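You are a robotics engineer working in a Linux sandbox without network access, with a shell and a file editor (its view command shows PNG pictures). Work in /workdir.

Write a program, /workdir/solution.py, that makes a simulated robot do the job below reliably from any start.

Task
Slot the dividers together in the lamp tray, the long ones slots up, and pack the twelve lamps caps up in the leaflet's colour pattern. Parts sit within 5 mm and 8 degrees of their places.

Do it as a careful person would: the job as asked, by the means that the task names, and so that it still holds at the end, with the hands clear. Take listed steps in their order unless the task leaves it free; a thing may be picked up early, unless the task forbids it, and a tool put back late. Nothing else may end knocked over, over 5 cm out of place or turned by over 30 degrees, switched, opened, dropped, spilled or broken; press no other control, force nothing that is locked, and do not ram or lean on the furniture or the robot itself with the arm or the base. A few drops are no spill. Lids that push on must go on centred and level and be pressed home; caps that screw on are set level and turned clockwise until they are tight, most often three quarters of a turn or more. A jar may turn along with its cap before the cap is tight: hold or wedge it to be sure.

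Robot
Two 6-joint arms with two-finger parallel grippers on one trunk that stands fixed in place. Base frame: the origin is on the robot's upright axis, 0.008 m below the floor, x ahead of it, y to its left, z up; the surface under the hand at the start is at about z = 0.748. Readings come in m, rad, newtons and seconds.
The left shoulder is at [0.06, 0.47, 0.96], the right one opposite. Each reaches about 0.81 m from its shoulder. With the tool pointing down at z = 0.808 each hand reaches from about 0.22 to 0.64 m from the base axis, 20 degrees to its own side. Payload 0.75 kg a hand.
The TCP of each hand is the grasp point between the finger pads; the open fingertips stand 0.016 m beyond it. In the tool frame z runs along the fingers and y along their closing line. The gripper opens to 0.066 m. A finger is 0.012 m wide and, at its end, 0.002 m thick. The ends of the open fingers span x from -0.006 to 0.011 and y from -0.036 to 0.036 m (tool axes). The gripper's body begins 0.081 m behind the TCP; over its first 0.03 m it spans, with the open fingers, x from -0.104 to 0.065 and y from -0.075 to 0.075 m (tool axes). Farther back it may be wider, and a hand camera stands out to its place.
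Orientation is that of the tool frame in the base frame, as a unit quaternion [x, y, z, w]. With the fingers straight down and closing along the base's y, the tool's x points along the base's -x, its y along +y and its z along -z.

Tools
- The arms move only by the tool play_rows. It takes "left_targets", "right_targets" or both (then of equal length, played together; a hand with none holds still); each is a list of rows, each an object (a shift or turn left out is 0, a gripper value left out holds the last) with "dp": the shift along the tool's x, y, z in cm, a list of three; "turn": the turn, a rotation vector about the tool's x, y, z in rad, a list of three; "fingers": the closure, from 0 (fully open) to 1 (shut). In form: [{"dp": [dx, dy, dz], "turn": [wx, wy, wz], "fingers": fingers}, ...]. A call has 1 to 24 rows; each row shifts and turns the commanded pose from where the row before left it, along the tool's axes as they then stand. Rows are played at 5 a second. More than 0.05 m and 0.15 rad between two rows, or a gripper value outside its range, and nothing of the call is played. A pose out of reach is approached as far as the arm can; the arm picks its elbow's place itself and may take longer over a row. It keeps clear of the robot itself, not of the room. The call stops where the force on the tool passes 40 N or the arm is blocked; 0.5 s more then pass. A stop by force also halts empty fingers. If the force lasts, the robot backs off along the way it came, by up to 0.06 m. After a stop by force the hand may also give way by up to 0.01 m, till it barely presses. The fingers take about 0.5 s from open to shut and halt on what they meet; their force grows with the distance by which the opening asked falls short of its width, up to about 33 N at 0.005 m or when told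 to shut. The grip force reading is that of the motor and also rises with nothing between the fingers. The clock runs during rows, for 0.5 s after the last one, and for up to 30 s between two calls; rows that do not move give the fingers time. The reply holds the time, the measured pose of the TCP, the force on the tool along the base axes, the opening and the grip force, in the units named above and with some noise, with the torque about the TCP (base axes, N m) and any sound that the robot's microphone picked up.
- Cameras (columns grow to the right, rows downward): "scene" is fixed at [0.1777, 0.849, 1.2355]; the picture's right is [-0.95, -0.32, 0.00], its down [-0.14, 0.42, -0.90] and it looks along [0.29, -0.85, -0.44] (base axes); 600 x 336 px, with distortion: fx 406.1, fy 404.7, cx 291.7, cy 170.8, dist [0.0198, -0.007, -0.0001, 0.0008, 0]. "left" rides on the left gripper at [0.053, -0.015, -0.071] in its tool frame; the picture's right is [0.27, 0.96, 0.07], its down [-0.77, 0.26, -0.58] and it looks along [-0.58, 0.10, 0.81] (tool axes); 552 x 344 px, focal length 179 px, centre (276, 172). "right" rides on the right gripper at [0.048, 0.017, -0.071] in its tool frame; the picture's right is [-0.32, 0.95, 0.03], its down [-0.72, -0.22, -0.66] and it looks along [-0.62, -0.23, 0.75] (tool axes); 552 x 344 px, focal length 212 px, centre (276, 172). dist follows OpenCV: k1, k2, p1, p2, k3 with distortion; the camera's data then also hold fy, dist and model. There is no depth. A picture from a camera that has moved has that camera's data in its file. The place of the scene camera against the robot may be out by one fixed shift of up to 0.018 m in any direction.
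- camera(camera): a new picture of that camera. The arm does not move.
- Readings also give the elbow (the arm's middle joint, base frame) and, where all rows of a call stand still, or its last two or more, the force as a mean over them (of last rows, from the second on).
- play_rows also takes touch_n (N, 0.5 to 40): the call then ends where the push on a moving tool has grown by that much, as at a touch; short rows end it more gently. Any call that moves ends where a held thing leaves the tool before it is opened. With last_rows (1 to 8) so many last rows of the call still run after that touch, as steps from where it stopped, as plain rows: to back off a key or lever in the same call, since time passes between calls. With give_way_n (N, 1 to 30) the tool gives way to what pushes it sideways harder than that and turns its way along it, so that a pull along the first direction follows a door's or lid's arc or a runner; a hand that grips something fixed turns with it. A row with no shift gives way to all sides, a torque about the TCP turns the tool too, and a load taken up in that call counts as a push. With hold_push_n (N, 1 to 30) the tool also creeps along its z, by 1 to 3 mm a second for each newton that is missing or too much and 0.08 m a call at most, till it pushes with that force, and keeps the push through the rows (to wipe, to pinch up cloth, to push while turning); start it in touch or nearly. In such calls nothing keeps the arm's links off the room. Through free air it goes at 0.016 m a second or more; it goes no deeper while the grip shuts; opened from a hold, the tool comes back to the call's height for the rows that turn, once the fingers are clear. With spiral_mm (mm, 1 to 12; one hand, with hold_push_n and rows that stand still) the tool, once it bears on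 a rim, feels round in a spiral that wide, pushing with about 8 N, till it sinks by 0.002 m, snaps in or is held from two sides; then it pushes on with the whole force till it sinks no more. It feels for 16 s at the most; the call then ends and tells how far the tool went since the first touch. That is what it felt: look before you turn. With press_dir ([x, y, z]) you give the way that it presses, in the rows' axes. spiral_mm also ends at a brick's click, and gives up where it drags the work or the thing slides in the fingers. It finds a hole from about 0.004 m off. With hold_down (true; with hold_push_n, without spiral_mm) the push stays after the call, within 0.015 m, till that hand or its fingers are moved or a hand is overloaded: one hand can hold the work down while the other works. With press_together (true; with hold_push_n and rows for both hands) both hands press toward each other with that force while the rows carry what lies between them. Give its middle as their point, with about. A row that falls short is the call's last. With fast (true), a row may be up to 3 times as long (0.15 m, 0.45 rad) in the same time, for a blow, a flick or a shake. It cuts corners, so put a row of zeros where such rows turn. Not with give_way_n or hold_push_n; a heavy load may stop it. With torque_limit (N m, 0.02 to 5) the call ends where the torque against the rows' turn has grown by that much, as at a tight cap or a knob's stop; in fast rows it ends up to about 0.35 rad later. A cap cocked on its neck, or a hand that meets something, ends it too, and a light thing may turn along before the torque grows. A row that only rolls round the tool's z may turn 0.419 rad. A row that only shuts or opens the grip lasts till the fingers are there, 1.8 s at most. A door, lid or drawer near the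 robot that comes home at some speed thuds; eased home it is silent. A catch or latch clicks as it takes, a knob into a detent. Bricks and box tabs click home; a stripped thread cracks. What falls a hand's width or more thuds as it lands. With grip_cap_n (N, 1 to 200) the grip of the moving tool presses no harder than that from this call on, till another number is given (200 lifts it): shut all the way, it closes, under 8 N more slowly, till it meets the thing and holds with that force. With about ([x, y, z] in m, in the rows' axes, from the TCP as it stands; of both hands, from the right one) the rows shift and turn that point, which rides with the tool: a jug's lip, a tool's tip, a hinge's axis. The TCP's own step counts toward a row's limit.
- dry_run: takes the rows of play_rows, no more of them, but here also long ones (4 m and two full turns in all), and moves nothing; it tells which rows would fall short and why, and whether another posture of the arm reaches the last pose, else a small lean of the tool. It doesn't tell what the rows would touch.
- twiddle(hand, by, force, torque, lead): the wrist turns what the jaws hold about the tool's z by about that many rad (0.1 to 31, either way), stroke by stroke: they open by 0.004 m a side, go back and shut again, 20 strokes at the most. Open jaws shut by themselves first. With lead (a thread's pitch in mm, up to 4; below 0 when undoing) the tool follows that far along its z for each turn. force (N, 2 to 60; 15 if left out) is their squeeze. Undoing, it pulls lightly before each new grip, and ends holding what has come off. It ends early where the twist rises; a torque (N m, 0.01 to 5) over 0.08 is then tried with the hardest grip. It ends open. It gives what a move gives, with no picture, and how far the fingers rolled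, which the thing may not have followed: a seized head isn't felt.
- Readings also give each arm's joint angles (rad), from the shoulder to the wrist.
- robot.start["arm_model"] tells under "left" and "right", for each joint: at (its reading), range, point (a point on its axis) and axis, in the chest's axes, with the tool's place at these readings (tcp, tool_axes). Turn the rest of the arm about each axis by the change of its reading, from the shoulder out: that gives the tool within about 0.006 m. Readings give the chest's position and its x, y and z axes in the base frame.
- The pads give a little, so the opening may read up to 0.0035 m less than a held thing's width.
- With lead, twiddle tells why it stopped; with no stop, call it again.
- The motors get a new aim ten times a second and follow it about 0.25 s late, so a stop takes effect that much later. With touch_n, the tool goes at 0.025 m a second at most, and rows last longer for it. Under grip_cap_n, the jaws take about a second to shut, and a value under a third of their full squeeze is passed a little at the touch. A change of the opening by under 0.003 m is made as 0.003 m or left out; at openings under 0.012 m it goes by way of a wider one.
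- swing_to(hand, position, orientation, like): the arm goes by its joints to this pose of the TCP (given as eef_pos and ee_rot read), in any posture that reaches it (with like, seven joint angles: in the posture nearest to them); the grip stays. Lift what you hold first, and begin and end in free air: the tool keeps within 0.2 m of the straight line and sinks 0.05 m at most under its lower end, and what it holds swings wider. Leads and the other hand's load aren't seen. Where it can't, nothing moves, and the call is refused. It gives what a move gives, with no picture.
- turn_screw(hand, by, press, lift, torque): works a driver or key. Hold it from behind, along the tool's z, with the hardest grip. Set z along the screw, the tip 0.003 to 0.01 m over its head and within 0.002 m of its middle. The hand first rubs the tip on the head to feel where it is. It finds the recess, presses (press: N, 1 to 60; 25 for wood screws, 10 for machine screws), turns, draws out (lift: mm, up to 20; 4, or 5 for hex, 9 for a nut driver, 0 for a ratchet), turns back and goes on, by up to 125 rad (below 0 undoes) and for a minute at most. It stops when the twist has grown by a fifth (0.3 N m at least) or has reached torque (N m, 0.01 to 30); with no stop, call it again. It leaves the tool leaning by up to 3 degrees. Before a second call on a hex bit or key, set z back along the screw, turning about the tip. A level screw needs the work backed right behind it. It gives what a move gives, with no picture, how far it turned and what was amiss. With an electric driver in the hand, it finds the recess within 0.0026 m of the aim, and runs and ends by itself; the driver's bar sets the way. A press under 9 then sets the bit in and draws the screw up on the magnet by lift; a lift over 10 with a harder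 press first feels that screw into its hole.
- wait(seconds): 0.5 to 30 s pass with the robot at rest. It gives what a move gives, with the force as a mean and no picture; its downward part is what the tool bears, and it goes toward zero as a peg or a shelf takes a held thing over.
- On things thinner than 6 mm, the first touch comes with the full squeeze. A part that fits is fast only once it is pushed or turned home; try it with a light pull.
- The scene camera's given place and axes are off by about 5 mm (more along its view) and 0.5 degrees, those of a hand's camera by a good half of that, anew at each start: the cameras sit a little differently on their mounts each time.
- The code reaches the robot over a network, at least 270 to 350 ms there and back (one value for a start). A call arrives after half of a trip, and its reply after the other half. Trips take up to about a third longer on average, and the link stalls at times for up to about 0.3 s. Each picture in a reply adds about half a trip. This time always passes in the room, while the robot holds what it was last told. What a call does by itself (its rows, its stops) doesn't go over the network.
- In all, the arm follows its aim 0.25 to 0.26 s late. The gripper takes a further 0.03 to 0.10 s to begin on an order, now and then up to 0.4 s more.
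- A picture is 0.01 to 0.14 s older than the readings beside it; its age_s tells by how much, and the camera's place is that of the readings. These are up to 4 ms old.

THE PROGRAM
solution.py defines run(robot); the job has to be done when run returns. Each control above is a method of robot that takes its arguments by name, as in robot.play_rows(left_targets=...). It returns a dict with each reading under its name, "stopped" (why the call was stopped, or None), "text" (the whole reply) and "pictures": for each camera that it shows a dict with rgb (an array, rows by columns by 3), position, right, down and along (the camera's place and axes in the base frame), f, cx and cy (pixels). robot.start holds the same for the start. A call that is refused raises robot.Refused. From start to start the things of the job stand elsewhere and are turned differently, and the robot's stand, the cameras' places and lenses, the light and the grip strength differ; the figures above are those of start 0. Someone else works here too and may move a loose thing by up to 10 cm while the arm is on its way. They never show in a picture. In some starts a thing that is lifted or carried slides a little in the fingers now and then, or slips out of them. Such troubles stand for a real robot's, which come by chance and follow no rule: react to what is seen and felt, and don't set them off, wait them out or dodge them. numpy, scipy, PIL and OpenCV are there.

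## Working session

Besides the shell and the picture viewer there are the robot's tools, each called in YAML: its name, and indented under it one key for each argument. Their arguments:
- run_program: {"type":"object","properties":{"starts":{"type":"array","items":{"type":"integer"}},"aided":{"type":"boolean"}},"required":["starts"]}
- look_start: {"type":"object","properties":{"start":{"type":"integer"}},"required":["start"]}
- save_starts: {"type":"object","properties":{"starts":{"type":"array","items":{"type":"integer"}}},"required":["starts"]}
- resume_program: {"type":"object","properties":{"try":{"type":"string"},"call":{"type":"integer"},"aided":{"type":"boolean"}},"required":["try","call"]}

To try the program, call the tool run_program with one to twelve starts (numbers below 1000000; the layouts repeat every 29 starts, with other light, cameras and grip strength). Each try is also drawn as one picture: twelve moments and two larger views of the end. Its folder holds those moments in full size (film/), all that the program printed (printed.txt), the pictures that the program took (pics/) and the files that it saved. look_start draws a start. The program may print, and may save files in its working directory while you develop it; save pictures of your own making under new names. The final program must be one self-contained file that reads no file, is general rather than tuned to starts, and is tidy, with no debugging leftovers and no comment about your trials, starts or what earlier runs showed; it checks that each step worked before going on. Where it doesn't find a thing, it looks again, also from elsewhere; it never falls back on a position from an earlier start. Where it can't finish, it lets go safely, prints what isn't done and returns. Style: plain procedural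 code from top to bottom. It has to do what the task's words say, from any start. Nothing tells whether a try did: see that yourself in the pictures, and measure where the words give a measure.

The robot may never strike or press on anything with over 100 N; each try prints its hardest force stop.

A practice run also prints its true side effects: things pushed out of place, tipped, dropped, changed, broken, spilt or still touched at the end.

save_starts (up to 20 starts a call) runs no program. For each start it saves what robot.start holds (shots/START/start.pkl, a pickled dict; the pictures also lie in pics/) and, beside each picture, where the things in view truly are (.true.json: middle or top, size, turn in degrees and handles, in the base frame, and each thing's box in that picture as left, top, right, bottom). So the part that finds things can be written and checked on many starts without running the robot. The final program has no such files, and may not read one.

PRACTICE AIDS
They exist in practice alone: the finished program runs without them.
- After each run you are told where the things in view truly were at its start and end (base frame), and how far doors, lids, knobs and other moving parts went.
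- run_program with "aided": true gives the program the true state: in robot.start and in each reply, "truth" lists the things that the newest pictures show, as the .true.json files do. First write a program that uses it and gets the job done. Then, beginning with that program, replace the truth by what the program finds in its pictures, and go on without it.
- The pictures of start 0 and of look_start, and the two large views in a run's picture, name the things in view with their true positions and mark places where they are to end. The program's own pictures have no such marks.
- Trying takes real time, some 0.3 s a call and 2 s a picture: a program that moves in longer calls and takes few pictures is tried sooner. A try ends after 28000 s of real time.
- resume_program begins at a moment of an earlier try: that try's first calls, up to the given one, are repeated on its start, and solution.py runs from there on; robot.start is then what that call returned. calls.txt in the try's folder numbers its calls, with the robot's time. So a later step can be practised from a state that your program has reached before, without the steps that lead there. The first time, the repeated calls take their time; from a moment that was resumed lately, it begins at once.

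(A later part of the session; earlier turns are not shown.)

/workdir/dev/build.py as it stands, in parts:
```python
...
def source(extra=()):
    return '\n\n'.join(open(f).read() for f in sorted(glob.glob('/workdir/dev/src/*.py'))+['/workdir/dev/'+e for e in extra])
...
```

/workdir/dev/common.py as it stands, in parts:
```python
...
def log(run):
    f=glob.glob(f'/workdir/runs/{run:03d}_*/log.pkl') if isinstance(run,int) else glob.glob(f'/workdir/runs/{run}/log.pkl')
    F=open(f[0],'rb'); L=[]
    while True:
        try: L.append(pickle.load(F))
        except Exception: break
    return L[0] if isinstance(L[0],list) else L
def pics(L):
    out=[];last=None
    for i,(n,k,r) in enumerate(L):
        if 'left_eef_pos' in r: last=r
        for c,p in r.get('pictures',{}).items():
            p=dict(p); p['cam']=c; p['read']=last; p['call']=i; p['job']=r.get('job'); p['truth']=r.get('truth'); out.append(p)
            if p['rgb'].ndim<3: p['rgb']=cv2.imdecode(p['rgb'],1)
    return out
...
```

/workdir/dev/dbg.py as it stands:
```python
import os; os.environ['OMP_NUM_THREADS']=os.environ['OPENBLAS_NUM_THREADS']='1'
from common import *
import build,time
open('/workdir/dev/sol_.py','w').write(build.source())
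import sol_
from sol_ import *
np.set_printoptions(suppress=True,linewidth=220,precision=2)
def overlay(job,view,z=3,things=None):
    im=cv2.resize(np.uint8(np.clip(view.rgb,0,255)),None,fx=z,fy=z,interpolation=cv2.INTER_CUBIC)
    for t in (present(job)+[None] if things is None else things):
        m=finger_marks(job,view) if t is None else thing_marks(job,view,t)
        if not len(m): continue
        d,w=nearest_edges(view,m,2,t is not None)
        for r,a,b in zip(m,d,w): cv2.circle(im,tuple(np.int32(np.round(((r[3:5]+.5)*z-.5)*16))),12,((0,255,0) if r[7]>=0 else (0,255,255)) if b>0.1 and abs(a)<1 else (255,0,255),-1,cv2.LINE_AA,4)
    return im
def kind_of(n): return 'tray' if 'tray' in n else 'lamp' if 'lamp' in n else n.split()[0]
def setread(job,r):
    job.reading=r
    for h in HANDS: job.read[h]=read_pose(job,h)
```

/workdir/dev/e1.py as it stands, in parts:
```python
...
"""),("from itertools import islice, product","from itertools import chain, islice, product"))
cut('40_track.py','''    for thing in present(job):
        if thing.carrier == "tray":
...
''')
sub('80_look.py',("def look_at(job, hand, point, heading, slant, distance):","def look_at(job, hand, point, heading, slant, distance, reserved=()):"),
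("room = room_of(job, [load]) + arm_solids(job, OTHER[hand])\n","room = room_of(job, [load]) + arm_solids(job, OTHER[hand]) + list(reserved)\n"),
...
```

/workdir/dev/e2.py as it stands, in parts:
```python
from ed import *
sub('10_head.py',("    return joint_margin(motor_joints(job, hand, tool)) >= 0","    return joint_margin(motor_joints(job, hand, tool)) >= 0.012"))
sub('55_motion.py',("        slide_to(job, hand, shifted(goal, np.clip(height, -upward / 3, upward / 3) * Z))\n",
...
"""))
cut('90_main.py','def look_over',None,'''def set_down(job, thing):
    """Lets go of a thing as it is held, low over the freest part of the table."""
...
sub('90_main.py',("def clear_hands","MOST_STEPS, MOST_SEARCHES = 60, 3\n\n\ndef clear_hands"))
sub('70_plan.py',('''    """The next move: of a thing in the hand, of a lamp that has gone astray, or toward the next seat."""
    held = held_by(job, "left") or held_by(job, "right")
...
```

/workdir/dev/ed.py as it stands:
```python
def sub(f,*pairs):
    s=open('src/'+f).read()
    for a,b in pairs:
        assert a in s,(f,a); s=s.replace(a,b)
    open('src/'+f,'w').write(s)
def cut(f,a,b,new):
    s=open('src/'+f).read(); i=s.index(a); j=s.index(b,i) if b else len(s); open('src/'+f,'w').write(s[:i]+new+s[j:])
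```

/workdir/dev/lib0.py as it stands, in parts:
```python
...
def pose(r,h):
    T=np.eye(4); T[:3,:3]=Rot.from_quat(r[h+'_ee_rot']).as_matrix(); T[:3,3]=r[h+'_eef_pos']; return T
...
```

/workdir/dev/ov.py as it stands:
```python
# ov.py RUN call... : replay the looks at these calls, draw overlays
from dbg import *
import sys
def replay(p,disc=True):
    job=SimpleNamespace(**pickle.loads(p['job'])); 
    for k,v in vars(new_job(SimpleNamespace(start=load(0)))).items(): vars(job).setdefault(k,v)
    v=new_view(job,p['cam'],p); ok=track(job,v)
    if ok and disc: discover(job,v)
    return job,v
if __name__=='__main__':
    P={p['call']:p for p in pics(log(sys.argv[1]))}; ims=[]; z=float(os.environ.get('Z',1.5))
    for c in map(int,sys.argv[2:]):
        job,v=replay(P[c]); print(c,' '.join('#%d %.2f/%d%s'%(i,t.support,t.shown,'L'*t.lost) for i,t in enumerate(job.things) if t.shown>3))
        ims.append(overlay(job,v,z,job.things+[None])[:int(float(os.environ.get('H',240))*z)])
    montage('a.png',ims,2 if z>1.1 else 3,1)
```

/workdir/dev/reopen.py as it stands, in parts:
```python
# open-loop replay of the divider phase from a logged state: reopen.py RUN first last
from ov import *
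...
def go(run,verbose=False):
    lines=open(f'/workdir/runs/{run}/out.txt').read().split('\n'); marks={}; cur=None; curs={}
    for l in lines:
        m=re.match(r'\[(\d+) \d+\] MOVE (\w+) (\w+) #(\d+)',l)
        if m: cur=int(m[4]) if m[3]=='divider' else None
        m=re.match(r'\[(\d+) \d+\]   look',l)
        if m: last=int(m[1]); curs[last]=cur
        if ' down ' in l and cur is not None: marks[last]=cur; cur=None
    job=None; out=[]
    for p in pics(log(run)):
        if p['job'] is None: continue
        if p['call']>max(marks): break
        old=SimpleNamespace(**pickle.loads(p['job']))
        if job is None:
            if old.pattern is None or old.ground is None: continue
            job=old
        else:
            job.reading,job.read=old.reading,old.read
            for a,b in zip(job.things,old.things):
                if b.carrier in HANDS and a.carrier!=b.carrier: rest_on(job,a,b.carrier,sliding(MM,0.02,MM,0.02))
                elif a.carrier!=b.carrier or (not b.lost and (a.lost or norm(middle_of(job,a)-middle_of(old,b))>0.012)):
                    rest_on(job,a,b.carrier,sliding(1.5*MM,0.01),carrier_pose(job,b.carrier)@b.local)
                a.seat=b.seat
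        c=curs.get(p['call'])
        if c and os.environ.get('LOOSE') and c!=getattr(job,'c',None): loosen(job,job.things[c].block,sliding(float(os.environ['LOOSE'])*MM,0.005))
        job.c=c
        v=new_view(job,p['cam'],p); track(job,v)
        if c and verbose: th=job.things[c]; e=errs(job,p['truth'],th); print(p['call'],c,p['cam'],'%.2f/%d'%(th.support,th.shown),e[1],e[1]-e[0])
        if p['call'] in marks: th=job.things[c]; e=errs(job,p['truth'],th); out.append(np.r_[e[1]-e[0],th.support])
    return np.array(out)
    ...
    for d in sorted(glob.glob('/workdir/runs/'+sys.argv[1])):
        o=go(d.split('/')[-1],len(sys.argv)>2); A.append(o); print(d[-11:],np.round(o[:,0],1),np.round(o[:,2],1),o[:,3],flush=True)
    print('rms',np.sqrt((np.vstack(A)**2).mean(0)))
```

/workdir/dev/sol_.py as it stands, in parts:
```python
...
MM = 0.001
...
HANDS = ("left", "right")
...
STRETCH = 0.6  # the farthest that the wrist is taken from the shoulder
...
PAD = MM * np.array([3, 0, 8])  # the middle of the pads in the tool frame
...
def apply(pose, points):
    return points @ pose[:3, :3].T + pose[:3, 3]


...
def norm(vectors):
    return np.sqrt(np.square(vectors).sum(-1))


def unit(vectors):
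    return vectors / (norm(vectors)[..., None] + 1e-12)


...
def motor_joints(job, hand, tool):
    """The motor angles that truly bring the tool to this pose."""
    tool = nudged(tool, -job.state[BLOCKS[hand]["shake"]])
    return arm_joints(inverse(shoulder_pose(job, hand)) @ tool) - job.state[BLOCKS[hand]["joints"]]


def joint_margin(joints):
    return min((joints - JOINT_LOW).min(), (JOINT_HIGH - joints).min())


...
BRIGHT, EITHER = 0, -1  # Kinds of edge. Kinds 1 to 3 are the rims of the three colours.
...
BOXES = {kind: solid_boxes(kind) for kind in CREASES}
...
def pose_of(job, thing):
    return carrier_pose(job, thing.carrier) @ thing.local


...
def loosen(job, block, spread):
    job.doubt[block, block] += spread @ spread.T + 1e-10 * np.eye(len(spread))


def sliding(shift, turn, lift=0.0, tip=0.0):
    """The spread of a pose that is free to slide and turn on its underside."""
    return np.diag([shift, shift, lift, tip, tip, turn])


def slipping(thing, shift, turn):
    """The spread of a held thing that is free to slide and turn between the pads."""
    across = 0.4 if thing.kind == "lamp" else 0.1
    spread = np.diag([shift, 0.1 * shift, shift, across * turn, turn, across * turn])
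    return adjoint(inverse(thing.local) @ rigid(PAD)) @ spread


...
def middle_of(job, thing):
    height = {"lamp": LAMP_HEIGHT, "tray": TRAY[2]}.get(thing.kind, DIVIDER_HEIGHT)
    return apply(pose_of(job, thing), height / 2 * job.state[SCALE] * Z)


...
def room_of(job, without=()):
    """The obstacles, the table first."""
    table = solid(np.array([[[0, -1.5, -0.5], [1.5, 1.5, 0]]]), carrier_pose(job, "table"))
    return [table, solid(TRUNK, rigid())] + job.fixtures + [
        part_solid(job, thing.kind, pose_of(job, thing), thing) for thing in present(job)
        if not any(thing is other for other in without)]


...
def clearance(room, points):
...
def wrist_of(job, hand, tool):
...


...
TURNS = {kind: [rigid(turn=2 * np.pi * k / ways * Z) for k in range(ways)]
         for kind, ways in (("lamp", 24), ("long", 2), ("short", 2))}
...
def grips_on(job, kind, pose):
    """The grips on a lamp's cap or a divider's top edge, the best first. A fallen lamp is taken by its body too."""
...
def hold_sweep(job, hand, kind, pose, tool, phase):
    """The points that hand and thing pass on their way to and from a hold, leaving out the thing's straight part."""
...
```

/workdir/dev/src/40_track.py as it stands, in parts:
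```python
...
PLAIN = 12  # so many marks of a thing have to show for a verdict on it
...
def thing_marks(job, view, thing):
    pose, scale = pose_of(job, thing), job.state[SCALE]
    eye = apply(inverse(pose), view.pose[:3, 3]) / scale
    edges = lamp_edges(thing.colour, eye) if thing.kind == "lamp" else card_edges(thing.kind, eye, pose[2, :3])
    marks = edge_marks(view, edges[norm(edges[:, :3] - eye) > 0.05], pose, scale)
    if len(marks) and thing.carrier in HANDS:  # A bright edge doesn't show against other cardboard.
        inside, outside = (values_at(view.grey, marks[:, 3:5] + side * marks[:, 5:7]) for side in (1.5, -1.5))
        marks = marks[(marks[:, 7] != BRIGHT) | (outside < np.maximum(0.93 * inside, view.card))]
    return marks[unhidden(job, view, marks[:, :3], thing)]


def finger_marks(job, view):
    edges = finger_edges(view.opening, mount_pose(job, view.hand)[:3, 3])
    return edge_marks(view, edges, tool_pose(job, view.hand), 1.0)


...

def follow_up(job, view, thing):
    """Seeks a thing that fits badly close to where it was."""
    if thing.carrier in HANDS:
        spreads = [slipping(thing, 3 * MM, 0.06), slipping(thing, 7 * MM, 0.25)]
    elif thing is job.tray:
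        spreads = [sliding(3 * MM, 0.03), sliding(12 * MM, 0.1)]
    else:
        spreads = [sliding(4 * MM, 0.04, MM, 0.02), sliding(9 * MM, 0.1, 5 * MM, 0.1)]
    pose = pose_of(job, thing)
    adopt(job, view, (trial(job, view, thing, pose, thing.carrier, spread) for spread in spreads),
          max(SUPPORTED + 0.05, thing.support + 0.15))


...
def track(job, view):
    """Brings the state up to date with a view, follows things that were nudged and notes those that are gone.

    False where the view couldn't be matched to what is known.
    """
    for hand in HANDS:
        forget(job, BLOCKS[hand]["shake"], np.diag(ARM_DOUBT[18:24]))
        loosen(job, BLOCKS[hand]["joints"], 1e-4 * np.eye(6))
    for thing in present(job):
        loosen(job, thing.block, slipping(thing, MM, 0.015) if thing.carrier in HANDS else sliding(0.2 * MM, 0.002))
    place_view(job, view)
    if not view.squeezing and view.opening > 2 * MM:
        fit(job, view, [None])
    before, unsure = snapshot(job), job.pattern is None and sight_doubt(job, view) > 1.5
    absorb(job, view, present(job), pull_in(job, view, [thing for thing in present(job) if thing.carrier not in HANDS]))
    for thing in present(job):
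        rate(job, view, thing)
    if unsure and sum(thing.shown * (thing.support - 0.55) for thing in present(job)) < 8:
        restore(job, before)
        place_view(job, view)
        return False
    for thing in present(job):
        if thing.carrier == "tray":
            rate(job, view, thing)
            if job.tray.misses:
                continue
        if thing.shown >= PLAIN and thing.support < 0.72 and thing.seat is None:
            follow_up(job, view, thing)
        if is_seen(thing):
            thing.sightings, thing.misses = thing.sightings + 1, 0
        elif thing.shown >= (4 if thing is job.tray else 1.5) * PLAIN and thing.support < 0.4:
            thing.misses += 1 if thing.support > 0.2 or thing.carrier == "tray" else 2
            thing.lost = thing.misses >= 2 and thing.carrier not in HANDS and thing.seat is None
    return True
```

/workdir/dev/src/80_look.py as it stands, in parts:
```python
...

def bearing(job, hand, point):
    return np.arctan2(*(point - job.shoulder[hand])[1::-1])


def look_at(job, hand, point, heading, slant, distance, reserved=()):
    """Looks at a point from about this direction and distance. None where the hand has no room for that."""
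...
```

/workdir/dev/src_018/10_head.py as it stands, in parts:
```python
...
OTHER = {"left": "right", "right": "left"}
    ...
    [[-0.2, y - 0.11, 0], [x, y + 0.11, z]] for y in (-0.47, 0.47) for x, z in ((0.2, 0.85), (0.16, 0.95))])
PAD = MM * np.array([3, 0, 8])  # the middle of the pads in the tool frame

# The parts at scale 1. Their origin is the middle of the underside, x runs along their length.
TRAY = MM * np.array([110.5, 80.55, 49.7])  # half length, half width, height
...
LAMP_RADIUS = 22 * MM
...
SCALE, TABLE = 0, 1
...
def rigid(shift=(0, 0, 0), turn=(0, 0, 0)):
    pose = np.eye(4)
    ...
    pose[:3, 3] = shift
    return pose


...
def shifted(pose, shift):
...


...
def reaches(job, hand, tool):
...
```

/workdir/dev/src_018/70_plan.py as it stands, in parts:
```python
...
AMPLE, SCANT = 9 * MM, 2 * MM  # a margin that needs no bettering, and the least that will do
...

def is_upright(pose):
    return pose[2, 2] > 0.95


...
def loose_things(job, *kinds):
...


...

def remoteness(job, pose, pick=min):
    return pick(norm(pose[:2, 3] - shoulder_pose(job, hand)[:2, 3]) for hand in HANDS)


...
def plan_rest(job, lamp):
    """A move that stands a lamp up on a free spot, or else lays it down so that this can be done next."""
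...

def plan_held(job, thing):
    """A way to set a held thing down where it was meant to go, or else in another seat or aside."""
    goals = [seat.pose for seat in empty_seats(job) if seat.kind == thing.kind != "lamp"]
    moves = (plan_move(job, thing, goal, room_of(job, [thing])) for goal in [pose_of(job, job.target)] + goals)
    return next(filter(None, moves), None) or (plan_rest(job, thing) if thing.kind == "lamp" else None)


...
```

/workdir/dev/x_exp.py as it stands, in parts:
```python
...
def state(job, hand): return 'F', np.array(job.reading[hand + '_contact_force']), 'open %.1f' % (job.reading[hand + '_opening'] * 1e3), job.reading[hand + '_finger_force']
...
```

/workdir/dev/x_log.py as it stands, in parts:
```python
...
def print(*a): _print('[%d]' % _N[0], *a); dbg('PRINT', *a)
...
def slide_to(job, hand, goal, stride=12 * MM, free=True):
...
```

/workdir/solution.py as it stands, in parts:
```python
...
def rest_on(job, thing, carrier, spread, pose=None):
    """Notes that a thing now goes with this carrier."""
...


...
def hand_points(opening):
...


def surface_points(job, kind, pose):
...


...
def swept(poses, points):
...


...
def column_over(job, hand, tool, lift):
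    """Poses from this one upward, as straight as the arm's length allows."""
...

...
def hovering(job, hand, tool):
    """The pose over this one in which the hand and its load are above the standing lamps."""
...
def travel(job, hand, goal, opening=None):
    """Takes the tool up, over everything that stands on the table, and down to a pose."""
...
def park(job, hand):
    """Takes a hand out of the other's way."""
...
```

```bash
cd /workdir/dev; Z=1.5 H=344 python3 ov.py 019_start79 305 310 312; cat > /tmp/t.py <<'EOF'
import sys; sys.path.insert(0,'/workdir/dev')
from ov import *
L=log('019_start79'); print(L[0][2]['arm_model']['right']['range'])
P=[p for p in pics(L) if p['job']]
job=SimpleNamespace(**pickle.loads(P[-1]['job'])); l=job.things[8]; pose=pose_of(job,l); print(pose, l.lost, job.state[:2], job.leaflet)
room=room_of(job,[l]); out=[]
for grip in grips_on(job,'lamp',pose):
    for turn in TURNS['lamp']:
        tool=pose@turn@grip
        if tool[2,2]<0 and abs(tool[2,1])<0.6:
            q=motor_joints(job,'right',tool); w=norm(wrist_of(job,'right',tool))
            out.append((min(joint_margin(q),(STRETCH-w)*5),w,q,apply(grip,PAD)[2],tool[:3,2],tool[2,1],clearance(room,hold_sweep(job,'right','lamp',pose,tool,0)) if w<0.61 else 0))
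for o in sorted(out,key=lambda o:-o[0])[:14]: print(*[np.round(x,3) for x in o])
EOF
python3 /tmp/t.py
```

```text
305 #8 0.90/86
310 #0 1.00/16 #2 0.39/3 #8 0.92/51 #10 1.00/6
312 #8 0.95/58
[[-3.05433, 3.05433], [-1.81514, 1.22173], [0.0, 0.0], [0.03491, 3.10669], [-3.05433, 3.05433], [-1.8326, 2.19911], [-3.05433, 3.05433]]
[[ 0.75  0.49  0.44  0.78]
 [ 0.38  0.22 -0.9  -0.33]
 [-0.54  0.84 -0.02  0.76]
 [ 0.    0.    0.    1.  ]] False [1.03 0.73] [0.71 0.14 0.18 0.41]
-0.225 0.635 [ 0.16  1.42  0.19 -0.14  1.05  1.34] 0.037 [ 0.51 -0.02 -0.86] 0.462 0
-0.227 0.635 [ 0.17  1.42  0.19 -0.14  1.04 -1.79] 0.037 [ 0.51 -0.02 -0.86] -0.462 0
-0.239 0.648 [ 0.09  1.41  0.19  0.19  1.13 -2.03] 0.037 [ 0.41  0.22 -0.89] -0.462 0
-0.25 0.65 [0.08 1.41 0.19 0.19 1.14 1.1 ] 0.037 [ 0.41  0.22 -0.89] 0.462 0
-0.251 0.633 [ 0.24  1.45  0.19 -0.5   1.03  1.61] 0.037 [ 0.57 -0.26 -0.78] 0.462 0
-0.255 0.633 [ 0.25  1.45  0.19 -0.51  1.03 -1.52] 0.037 [ 0.57 -0.26 -0.78] -0.462 0
-0.294 0.643 [ 0.31  1.49  0.19 -0.84  1.1   1.86] 0.037 [ 0.6  -0.48 -0.64] 0.462 0
-0.299 0.645 [ 0.32  1.49  0.19 -0.84  1.1  -1.27] 0.037 [ 0.6  -0.48 -0.64] -0.462 0
-0.346 0.664 [ 0.37  1.54  0.19 -1.13  1.23  2.06] 0.037 [ 0.59 -0.67 -0.46] 0.462 0
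-0.353 0.667 [ 0.37  1.55  0.19 -1.13  1.23 -1.07] 0.037 [ 0.59 -0.67 -0.46] -0.462 0
-0.357 0.671 [ 0.01  1.42  0.19  0.47  1.28 -2.21] 0.037 [ 0.28  0.45 -0.85] -0.462 0
-0.373 0.675 [0.   1.42 0.19 0.47 1.28 0.93] 0.037 [ 0.28  0.45 -0.85] 0.462 0
-0.378 0.676 [ 0.26  1.42  0.19 -0.49  1.29 -1.66] 0.037 [ 0.38 -0.35 -0.86] -0.216 0
-0.379 0.676 [ 0.25  1.42  0.19 -0.49  1.29  1.48] 0.037 [ 0.38 -0.35 -0.86] 0.216 0
```

View /workdir/view/a.png

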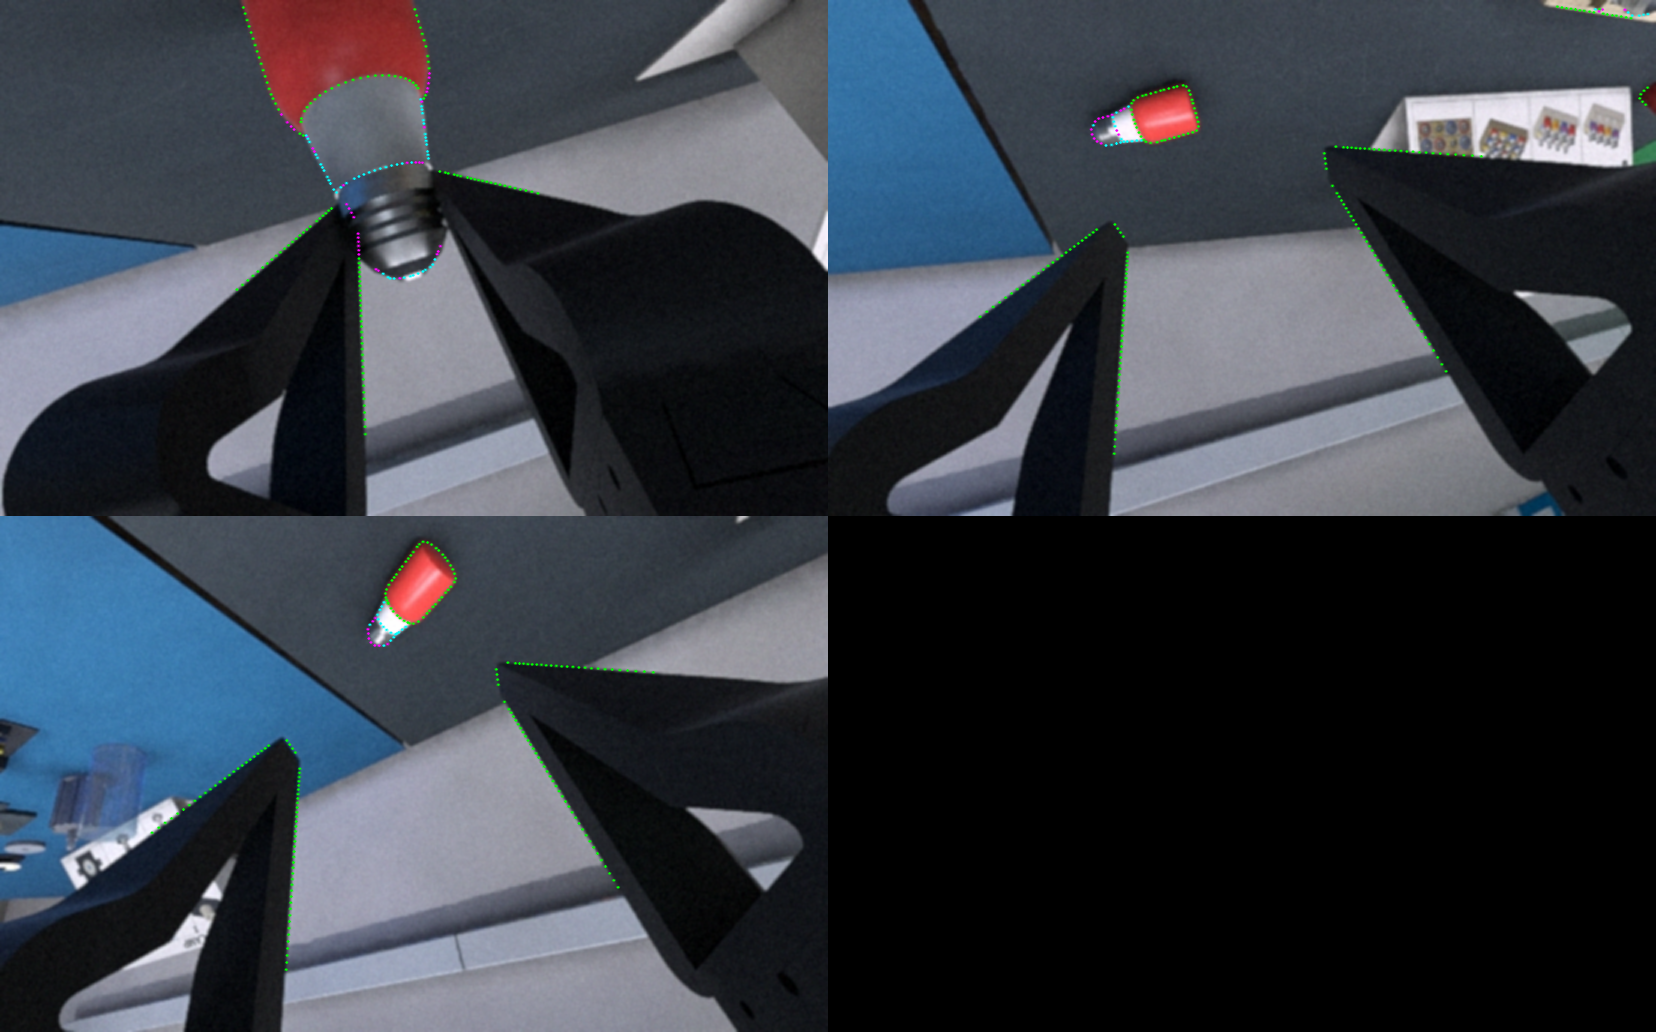

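```bash
cd /workdir/dev; Z=2 H=250 python3 ov.py 019_start77 125 128 130 132; cp ../view/a.png ../view/b.png; awk -F'[][ ]' '$2>=48 && $2<=58' ../runs/019_start87/out.txt | cut -c1-170;  Z=2 H=250 python3 ov.py 019_start87 57 59 61 63; python3 - <<'EOF'
import cv2,numpy as np
a=cv2.imread('/workdir/view/a.png');b=cv2.imread('/workdir/view/b.png')
def crop(i): 
    H,W=i.shape[:2]; return np.hstack([i[r*H//2:(r+1)*H//2, c*W//2+300:c*W//2+800] for r in (0,1) for c in (0,1)])
cv2.imwrite('/workdir/view/a.png',np.vstack([crop(b),crop(a)]))
EOF
```

```text
125 #2 0.47/43 #6 0.96/69 #9 0.94/73 #10 0.96/34
128 #0 1.00/278 #1 1.00/29 #2 0.84/42 #7 0.94/17
130 #0 0.97/164 #1 0.98/81 #2 0.66/46 #6 1.00/9 #8 1.00/30 #9 1.00/10 #10 1.00/7 #11 0.97/26 #13 0.90/24 #16 1.00/33
132 #0 1.00/295 #1 0.91/92 #2 0.74/30
[49 145]   look l close_in 0.7s o27.9 tray 0.85/34 it 0.96/100 tilt 0.1 pad [18.2 -2.3 77.9] ang -10.3 | true [-9.4 -4.6  0.4] 0
[51 148]   look l close_in 0.6s o27.9 tray 0.84/45 it 0.75/84 tilt 0.1 pad [19.3 -0.5 40.4] ang -9.9 | true [-9.7 -4.5  0.5] 0
[53 151]   look l take 0.6s o2.7 tray 0.00/0 it 0.82/59 tilt 0.5 pad [19.  -0.1 40.3] ang -9.7 | true [-9.1 -4.3  0.6] 0
[55 155]   look l take 0.6s o2.5 tray 0.00/0 it 0.86/59 tilt 0.6 pad [19.3 -0.1 40.8] ang -9.4 | true [-9.4 -3.6  1.2] 0
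[57 159]   look l watch 0.5s o2.5 tray 0.99/173 it 0.92/59 tilt 1.6 pad [19.3 -0.  40.7] ang -9.3 | true [-6.5 -3.2  1.1] 2
57 #0 0.99/173 #1 0.92/59 #4 0.98/15 #9 0.99/60 #10 1.00/23 #14 0.97/74
59 #0 0.95/332 #1 0.80/41 #2 0.97/94 #5 1.00/68 #6 1.00/22 #7 1.00/31 #8 0.98/39 #9 1.00/22 #10 0.88/24 #11 0.99/51 #12 1.00/36 #13 0.93/52 #14 0.75/4 #15 0.98/33 #16 0.97/50 #17 1.00/5
61 #0 1.00/286 #1 0.83/53 #4 0.97/20 #9 0.97/77 #14 0.94/96
63 #0 0.94/218 #1 0.84/54 #2 0.88/58 #6 1.00/6 #8 1.00/16 #9 0.94/33 #10 0.89/40 #11 0.96/36 #12 0.98/46 #14 0.77/9 #15 1.00/10 #16 0.94/20
```

View /workdir/view/a.png

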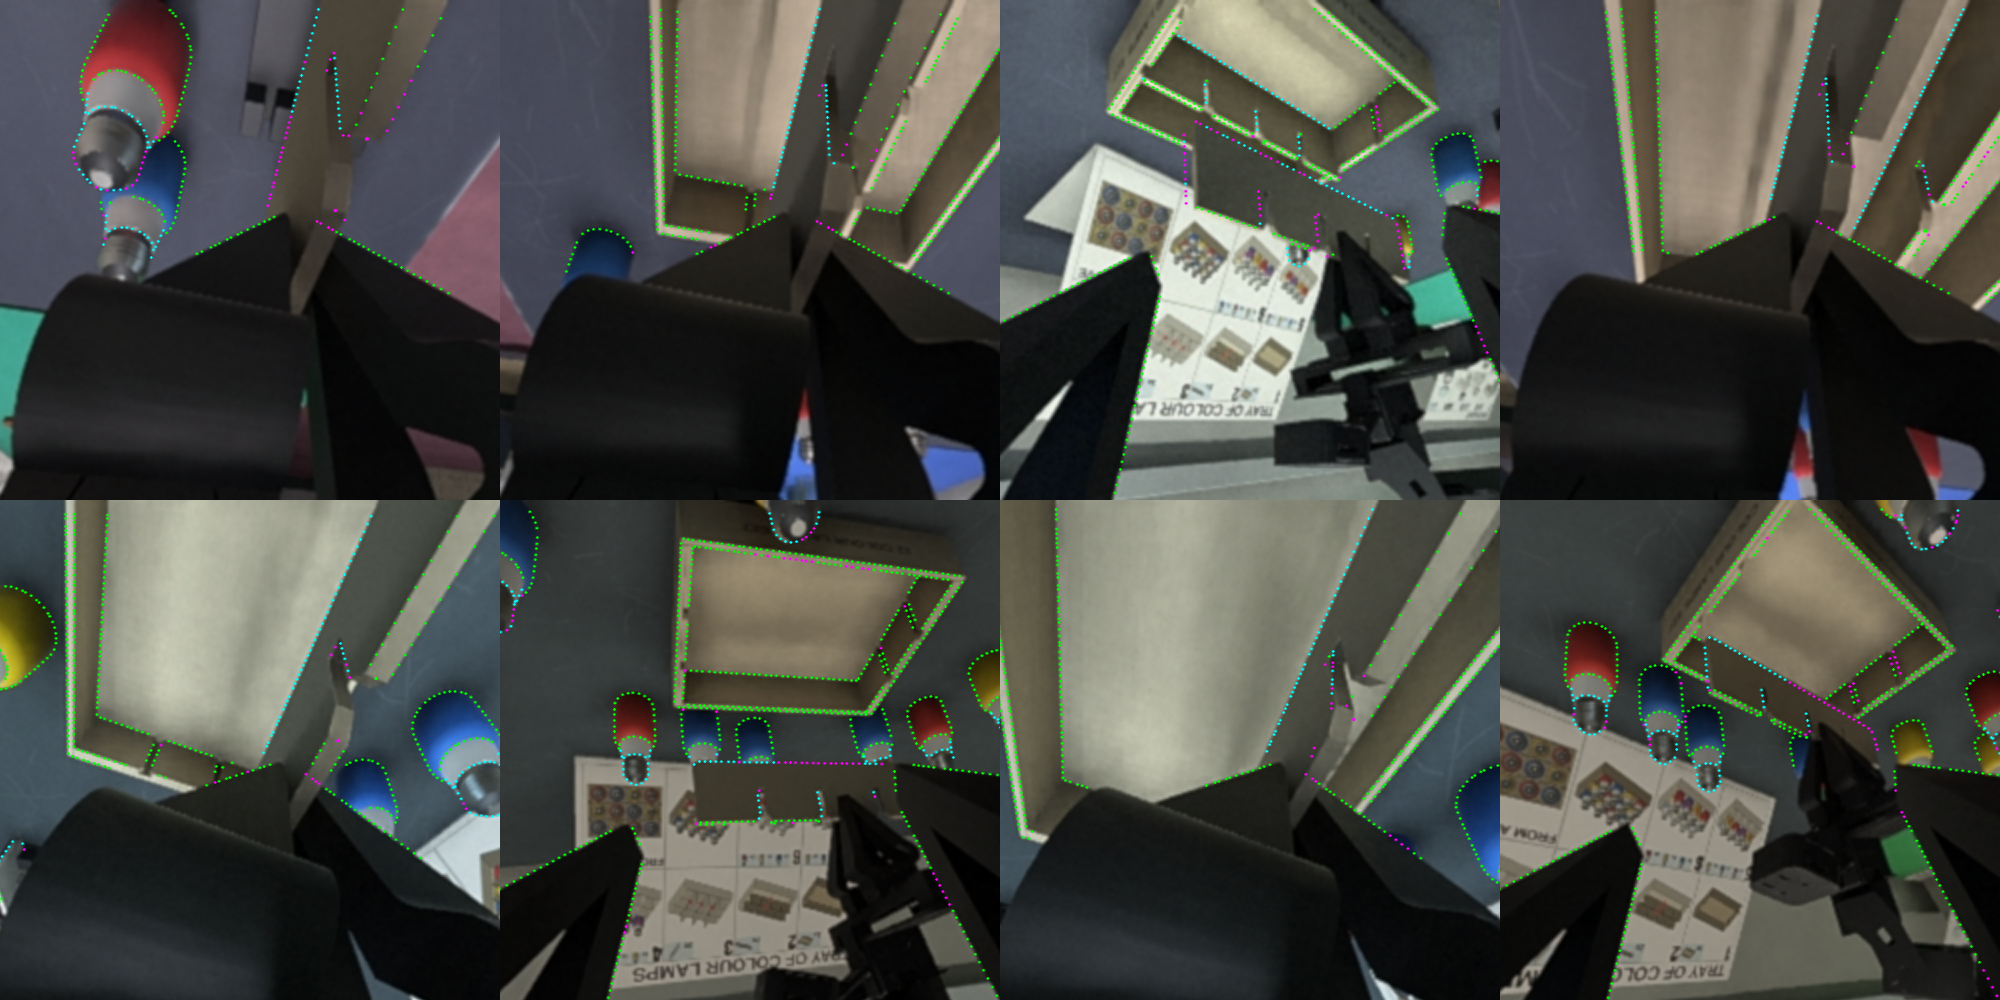

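```bash
cd /workdir/dev; cp -r src src_019; python3 - <<'EOF'
from ed import *
sub('40_track.py',
('''def follow_up(job, view, thing):
    """Seeks a thing that fits badly close to where it was."""
''','''import os
V = os.environ.get("V", "")
def is_edge_on(job, view, thing):
    """Whether a held divider shows too little of its face to tell how it has slid."""
    return (thing.carrier in HANDS and thing.kind != "lamp" and "1" in V
            and abs(unit(middle_of(job, thing) - view.pose[:3, 3]) @ pose_of(job, thing)[:3, 1]) < 0.35)


def follow_up(job, view, thing, gain=0.15):
    """Seeks a thing that fits badly close to where it was."""
'''),
('thing.support + 0.15))','thing.support + gain))'),
('''        loosen(job, thing.block, slipping(thing, MM, 0.015) if thing.carrier in HANDS else sliding(0.2 * MM, 0.002))
''','''        free = thing.carrier in HANDS and not is_edge_on(job, view, thing)
        k = 0.4 if "5" in V else 1
        loosen(job, thing.block, slipping(thing, k * MM, k * 0.015) if free else sliding(0.2 * MM, 0.002))
'''),
('''        if thing.shown >= PLAIN and thing.support < 0.72 and thing.seat is None:
            follow_up(job, view, thing)
''','''        face = "2" in V and thing.carrier in HANDS and thing.kind != "lamp" and not is_edge_on(job, view, thing)
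        if thing.shown >= PLAIN and thing.support < (0.4 if is_edge_on(job, view, thing) else 0.9 if face else 0.72) and thing.seat is None:
            follow_up(job, view, thing, 0.05 if face else 0.15)
'''),
('''        marks = marks[(marks[:, 7] != BRIGHT) | (outside < np.maximum(0.93 * inside, view.card))]
''','''        marks = marks[(marks[:, 7] != BRIGHT) | (outside < np.maximum(0.93 * inside, view.card))]
        if "3" in V and thing.kind != "lamp" and not is_edge_on(job, view, thing):
            marks = marks.repeat(1 + 2 * (marks[:, 7] == EITHER), axis=0)
'''))
s=open('reopen.py').read()
s=s.replace("    return e\n","    z=apply(pose_of(job,th),np.array(list(product(*BOXES[th.kind][0].T)))*job.state[0])[:,2]\n    return e+[(np.ptp(z)-np.ptp(r['foot_top_z']))*1e3]\n").replace("np.r_[e[1]-e[0],th.support]","np.r_[e[1]-e[0],e[2],th.support]").replace("o[:,3],flush","np.round(o[:,3],1),flush").replace("e[1],e[1]-e[0])","e[1],e[1]-e[0],'%.1f'%e[2])")
open('reopen.py','w').write(s)
EOF
(V= python3 reopen.py '019*' > /tmp/v0.txt) & sleep 3; cd /workdir/dev; V=1 python3 reopen.py '019*' > /tmp/v1.txt; wait; cat /tmp/v0.txt /tmp/v1.txt
```

```text
019_start76 [-0.3  0.1  0.2  0.1  1.2] [ 0.6  0.4  0.3 -0.3 -0.2] [-0.2 -1.  -0.7 -0.6 -1.4]
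019_start77 [-0.  -0.1  0.2 -0.3  0.5  1.4  0.4] [ 1.3 -1.5  0.5  0.4 -0.6  2.   0.2] [ 1.  -0.7 -1.6 -2.1 -2.5 -1.1  0.1]
019_start78 [-0.3 -1.1  0.2 -1.2  0.2] [ 0.4 -1.   0.3  0.7  0.5] [-2.5  2.4 -1.  -0.6 -0.2]
019_start79 [ 0.2  0.2  0.1 -0.7 -0.2] [-0.3 -0.4  0.2  0.5  0.2] [-0.2 -1.2 -1.  -1.2 -0.3]
019_start80 [ 0.7  0.3 -0.5  1.   0.2] [ 0.3 -0.3  0.3  0.2 -0.6] [-0.4 -0.6 -0.9 -1.3 -4.8]
019_start81 [ 0.1  0.6 -0.2  0.5 -0.5] [-1.  -1.1 -0.8 -1.2 -0.3] [-0.3 -1.5 -1.4 -0.4  0.5]
019_start82 [ 0.7  0.   0.2 -0.7 -1.5] [-0.5  0.3  0.   0.1  0.3] [ 0.3 -1.3 -2.1 -0.9 -0.8]
019_start83 [ 0.9  0.4 -1.4 -0.1  0.2] [ 0.1 -0.8  0.2  0.3  0. ] [0.8 1.9 0.8 1.  0.1]
019_start84 [ 0.1 -0.2 -0.1 -0.7 -1.4] [0.1 0.2 0.8 0.6 0.1] [-0.5  0.6 -0.9 -1.7 -1.3]
019_start85 [0.1 0.2 0.9 1.1 1. ] [-0.4 -0.   0.8 -1.   0.5] [-1.1 -1.2  0.   1.4 -1.2]
019_start86 [-0.8 -0.6  0.7  0.4  0.8] [-0.5 -0.9 -0.7 -0.3 -0.5] [ 0.1 -1.4 -1.4 -1.  -0.5]
019_start87 [1.4 0.8 0.1 0.9 0.  0.4] [-5.3 -0.7 -0.8  0.2  0.4 -0.1] [ 7.3 -0.6  0.8 -1.3 -0.2  0.1]
rms [0.67 0.56 0.91 1.57 0.92]
019_start76 [-0.1 -0.1  0.3  0.2  1.2] [ 0.5  0.2  0.3 -0.3 -0.3] [-0.8 -0.8 -0.8 -0.6 -1.4]
019_start77 [-0.1 -0.2  0.4 -0.4  0.3  1.2  0.4] [ 1.2 -1.5  0.5  0.4 -0.6  1.9  0.1] [ 1.  -0.8 -0.7 -1.8 -2.4 -1.1  0.1]
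019_start78 [-0.2 -0.7  0.2 -1.1  0.1] [0.4 0.4 0.3 0.8 0.5] [-2.5 -1.7 -1.3 -1.2 -0.5]
019_start79 [ 0.2  0.1  0.5 -0.6 -0.2] [-0.2 -0.4 -0.   0.4  0.1] [-0.2 -1.2 -1.7 -1.1 -0.2]
019_start80 [ 0.7  0.3 -0.5  0.8  0.1] [ 0.3 -0.3  0.3  0.1 -0.7] [-0.6 -0.6 -0.8 -1.1 -5. ]
019_start81 [ 0.2  0.5 -0.1  0.4 -0.6] [-0.9 -1.3 -1.  -1.2 -0.5] [-0.4 -1.4 -1.1 -0.4  0.2]
019_start82 [ 0.6 -0.1  0.4 -0.5 -1.5] [-0.1  0.3  0.   0.1  0.3] [-0.4 -1.4 -2.2 -0.8 -0.8]
019_start83 [ 0.7  0.1 -1.3  0.1  0.2] [ 0.1 -0.7  0.2  0.3  0. ] [0.6 2.  0.8 1.  0.1]
019_start84 [ 0.1 -0.2 -0.2 -0.6 -1.4] [0.  0.2 0.7 0.6 0.2] [-1.3  0.5 -0.9 -1.7 -1.2]
019_start85 [-0.   0.1  0.7  1.1  1. ] [-0.4 -0.   1.4 -1.   0.5] [-1.3 -1.2  2.2  0.6 -0.9]
019_start86 [-0.8 -0.8  0.7  0.4  0.8] [-0.6 -1.  -0.7 -0.2 -0.6] [-0.  -0.8 -1.2 -0.7 -0.5]
019_start87 [1.6 0.7 0.2 0.9 0.1 0.5] [-0.4 -0.2 -0.7  0.2  0.4 -0.1] [ 1.   0.1  0.6 -0.9 -0.2  0.2]
rms [0.64 0.54 0.62 1.27 0.92]
```

```bash
cd /workdir/dev; (V=123 python3 reopen.py '019*' > /tmp/v2.txt) & sleep 3; cd /workdir/dev; V=1235 python3 reopen.py '019*' > /tmp/v3.txt; wait; cat /tmp/v2.txt /tmp/v3.txt
```

```text
019_start76 [-0.2  0.3  0.4  0.1  1.3] [ 0.8  1.1  0.3 -0.3 -0.4] [-0.2 -1.8 -0.8 -0.8 -1.3]
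019_start77 [ 0.2 -0.1  0.4 -0.9  0.5  1.2  0.5] [ 1.2 -1.6  0.5 -0.2 -0.3  1.9  0.2] [ 0.6 -0.7 -0.6 -1.7 -2.1 -1.1  0. ]
019_start78 [-0.1 -1.6  0.2 -1.1  0.1] [0.5 0.4 0.3 0.7 0.5] [-2.9 -1.  -1.  -0.5 -0.3]
019_start79 [ 0.1  0.4  0.3 -0.5 -0.2] [-0.1 -0.4  0.   0.4  0.1] [ 0.1 -1.2 -1.2 -1.1 -0.2]
019_start80 [ 0.6  0.2 -0.5  1.   0.4] [ 0.3 -0.4  0.4  0.1 -3.2] [-0.5 -0.6 -0.7 -1.2  2.2]
019_start81 [ 0.1  0.5 -0.2  0.7 -0.4] [-1.  -1.3 -1.  -1.1 -0.5] [-0.4 -1.2 -1.1 -0.5  0.3]
019_start82 [ 0.7 -0.2  0.2 -0.5 -1.5] [ 0.4  0.5 -0.   0.1  0.3] [-0.8 -1.6 -2.  -0.8 -1. ]
019_start83 [ 0.8  0.1 -1.3  0.   0.4] [ 0.2 -0.2  0.2  0.3 -0. ] [ 0.6  0.3  0.5  0.9 -0.1]
019_start84 [ 0.  -0.2 -0.3 -0.6 -1.4] [0.  0.2 0.8 0.6 0.2] [-1.5  0.7 -1.1 -1.5 -1.2]
019_start85 [0.1 0.2 0.8 0.7 1.1] [-0.5 -0.   0.8 -1.2  0.4] [-1.3 -1.1  1.   0.7 -1.1]
019_start86 [-0.9 -0.8  0.8  0.6  0.9] [-0.5 -1.  -0.7 -0.1 -0.6] [-0.  -0.7 -1.2 -0.4 -0.4]
019_start87 [1.4 0.8 0.  0.8 0.1 0.6] [-0.9 -0.2 -0.7  0.2  0.4 -0.1] [ 0.1  0.1  0.5 -0.8 -0.   0.3]
rms [0.69 0.53 0.75 1.04 0.92]
019_start76 [-0.3  0.2  0.6  0.1  1.4] [ 0.5  1.2  0.2 -0.3 -0.4] [-1.5 -2.1 -1.  -0.7 -2. ]
019_start77 [ 0.3 -0.2  0.4 -0.5  0.5  1.1  0.5] [ 1.2 -1.5  0.5  0.5 -0.2  1.7  0.3] [ 0.2 -1.1 -0.7 -1.5 -2.1 -1.1 -0. ]
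019_start78 [-0.2 -1.5  0.2 -1.1  0.1] [0.1 0.4 0.6 0.7 0.6] [-2.6 -0.9 -1.8  0.  -0.8]
019_start79 [ 0.2  0.4  0.8 -0.4 -0.1] [-0.1 -0.3 -0.3  0.4  0.1] [ 0.2 -1.1 -1.9 -1.2 -0.1]
019_start80 [ 0.6  0.5 -0.5  0.7 -0. ] [ 0.2 -0.3  0.4  0.1 -0. ] [-0.6 -0.4 -0.6 -1.2 -2.9]
019_start81 [ 0.2  0.6 -0.1  0.4 -0.7] [-1.  -1.3 -1.1 -1.1 -0.9] [-0.3 -1.3 -0.7 -0.5 -0.3]
019_start82 [ 0.5 -0.   0.4 -0.4 -1.5] [0.3 0.4 0.3 0.2 0.3] [-1.  -1.6 -2.7 -0.9 -0.9]
019_start83 [ 0.8 -0.  -1.3  0.1  0.4] [ 0.2 -0.4  0.3  0.4  0.1] [ 0.5  0.5  0.7  0.9 -0. ]
019_start84 [ 0.  -0.2 -0.2 -0.6 -1.4] [-0.4  0.3  0.7  0.5  0.4] [-1.6  0.5 -0.8 -1.4 -1. ]
019_start85 [0.1 0.1 0.8 0.8 1.1] [-0.6 -0.   0.8 -1.1  0.5] [-1.7 -1.   1.   0.4 -1.1]
019_start86 [-0.8 -0.7  0.9  0.4  0.8] [-0.6 -1.1 -0.7 -0.3 -0.6] [ 0.  -0.5 -1.2 -0.7 -0.5]
019_start87 [1.5 0.7 0.5 0.8 0.1 0.6] [-1.  -0.3 -0.8  0.1  0.4 -0.3] [-0.   0.2  0.3 -0.9 -0.1 -0. ]
rms [0.68 0.55 0.65 1.15 0.92]
```

```bash
cd /workdir/dev; cp src_019/40_track.py src/; python3 - <<'EOF'
from ed import *
sub('40_track.py',
('''def follow_up(job, view, thing):
''','''def is_edge_on(job, view, thing):
    """Whether this is a held divider that shows too little of its face to tell how it has slid."""
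    return (thing.carrier in HANDS and thing.kind != "lamp"
            and abs(unit(middle_of(job, thing) - view.pose[:3, 3]) @ pose_of(job, thing)[:3, 1]) < 0.35)


def follow_up(job, view, thing):
'''),
('''        loosen(job, thing.block, slipping(thing, MM, 0.015) if thing.carrier in HANDS else sliding(0.2 * MM, 0.002))
''','''        slips = thing.carrier in HANDS and not is_edge_on(job, view, thing)
        loosen(job, thing.block, slipping(thing, MM, 0.015) if slips else sliding(0.2 * MM, 0.002))
'''),
('''        if thing.shown >= PLAIN and thing.support < 0.72 and thing.seat is None:
''','''        enough = 0.4 if is_edge_on(job, view, thing) else 0.72
        if thing.shown >= PLAIN and thing.support < enough and thing.seat is None:
'''))
sub('10_head.py',('''PAD = MM * np.array([3, 0, 8])  # the middle of the pads in the tool frame
''','''PAD = MM * np.array([3, 0, 8])  # the middle of the pads in the tool frame
TIP = MM * np.array([-2, 0, 17])  # the corner of the fingertips that is lowest when the tool leans outward
'''))
sub('70_plan.py',('''def plan_held(job, thing):''','''def plan_roll(job, lamp):
    """The hand and the ends of a fingertip's stroke that rolls a lying lamp to a handier place, or None."""
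    pose, room, scale = pose_of(job, lamp), room_of(job, [lamp]), job.state[SCALE]

    def handiness(shift):
        there = shifted(pose, shift)
        return (clearance(room[1:], surface_points(job, "lamp", there)) - max(remoteness(job, there) - 0.55, 0)
                - max(0.3 - there[0, 3], 0))

    way = max((side * unit(np.cross(Z, pose[:3, 2])) for side in (-1, 1)), key=lambda way: handiness(0.04 * way))
    if lamp.carrier != "table" or abs(pose[2, 2]) > 0.3 or handiness(0.04 * way) < handiness(0 * way) + 5 * MM:
        return None
    for tilt, along, hand in product(np.radians(range(0, 61, 2)), MM * np.array([29, 12, 46]), HANDS):
        touch = apply(pose, along * scale * Z) + 0.6 * LAMP_RADIUS * scale * (Z - way)
        start = rigid(touch, bearing(job, hand, touch) * Z) @ rigid(turn=(np.pi - tilt) * Y) @ rigid(-TIP)
        poses = [shifted(start, ahead * way + up * Z) for ahead in np.linspace(0, 0.08, 5) for up in (0.02, 0)]
        if (all(norm(wrist_of(job, hand, tool)) < STRETCH and reaches(job, hand, tool) for tool in poses)
                and clearance(room, swept(poses + column_over(job, hand, start, 0.12), hand_points(SLIT))) >= SCANT):
            return hand, start, poses[-1]
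    return None


def plan_held(job, thing):'''),
('''

def is_upright(pose):''','''SLIT = 6 * MM  # the opening of fingers that only push


def is_upright(pose):'''),
('''def remoteness(job, pose, pick=min):''','''def bearing(job, hand, point):
    return np.arctan2(*(point - job.shoulder[hand])[1::-1])


def remoteness(job, pose, pick=min):'''))
sub('80_look.py',('''def bearing(job, hand, point):
    return np.arctan2(*(point - job.shoulder[hand])[1::-1])


''',''))
s=open('src/85_steps.py').read()
s+='''

def roll_closer(job):
    """Rolls a fallen lamp that no grip gets at a little way, and has it sought anew. False where there is none."""
    for lamp in loose_things(job, "lamp"):
        stroke = plan_roll(job, lamp)
        if stroke:
            hand, start, end = stroke
            park(job, OTHER[hand])
            travel(job, hand, hovering(job, hand, start), SLIT)
            slide_to(job, hand, shifted(start, 0.02 * Z))
            lamp.lost = True
            for pose in (start, end):
                slide_to(job, hand, pose, 7 * MM, free=False)
            return True
    return False
'''
open('src/85_steps.py','w').write(s)
sub('90_main.py',('''    else:
        return False
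    return True


def finish''','''    else:
        return roll_closer(job)
    return True


def finish'''))
EOF
grep -n -B3 -A3 "^SLIT" src/70_plan.py
cat > mkresume.py <<'EOF'
# mkresume.py RUN call : solution that resumes with the logged state of that camera call
from common import *
import sys,base64,zlib,build
p=[p for p in pics(log(sys.argv[1])) if p['call']==int(sys.argv[2])][0]
open('x_resume.py','w').write('''
import base64 as _b64, zlib as _z
def _new_job(robot):
    job = SimpleNamespace(**_pickle.loads(_z.decompress(_b64.b64decode(%r)))); job.robot = robot
    return job
'''%base64.b64encode(zlib.compress(p['job'])))
open('/workdir/solution.py','w').write(build.source(['x_log.py','x_resume.py']+sys.argv[3:]))
EOF
cat > /tmp/t.py <<'EOF'
import sys; sys.path.insert(0,'/workdir/dev')
from ov import *
P=[p for p in pics(log('019_start79')) if p['job']]; print(P[-1]['call'])
job=SimpleNamespace(**pickle.loads(P[-1]['job'])); l=job.things[8]
for k in range(4):
    t=time.time(); m=plan_rest(job,l); print('rest',m and (m.margin,m.goal[:3,3],m.goal[:3,2]),time.time()-t)
    r=plan_roll(job,l); print(r and (r[0],r[1][:3,3],r[1][:3,2],r[2][:3,3],motor_joints(job,r[0],r[1])))
    if not r: break
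    rest_on(job,l,'table',sliding(MM,.01),shifted(pose_of(job,l),(r[2]-r[1])[:3,3]*0.4))
EOF
python3 /tmp/t.py
```

```text
5-         for kind, ways in (("lamp", 24), ("long", 2), ("short", 2))}
6-TAKING, LEAVING = 0, 1
7-OPENINGS = {"lamp": (48 * MM, 38 * MM), "long": (28 * MM, 14 * MM), "short": (28 * MM, 14 * MM)}
8:SLIT = 6 * MM  # the opening of fingers that only push
9-
10-
11-def is_upright(pose):
542
rest None 0.021368741989135742
None
```

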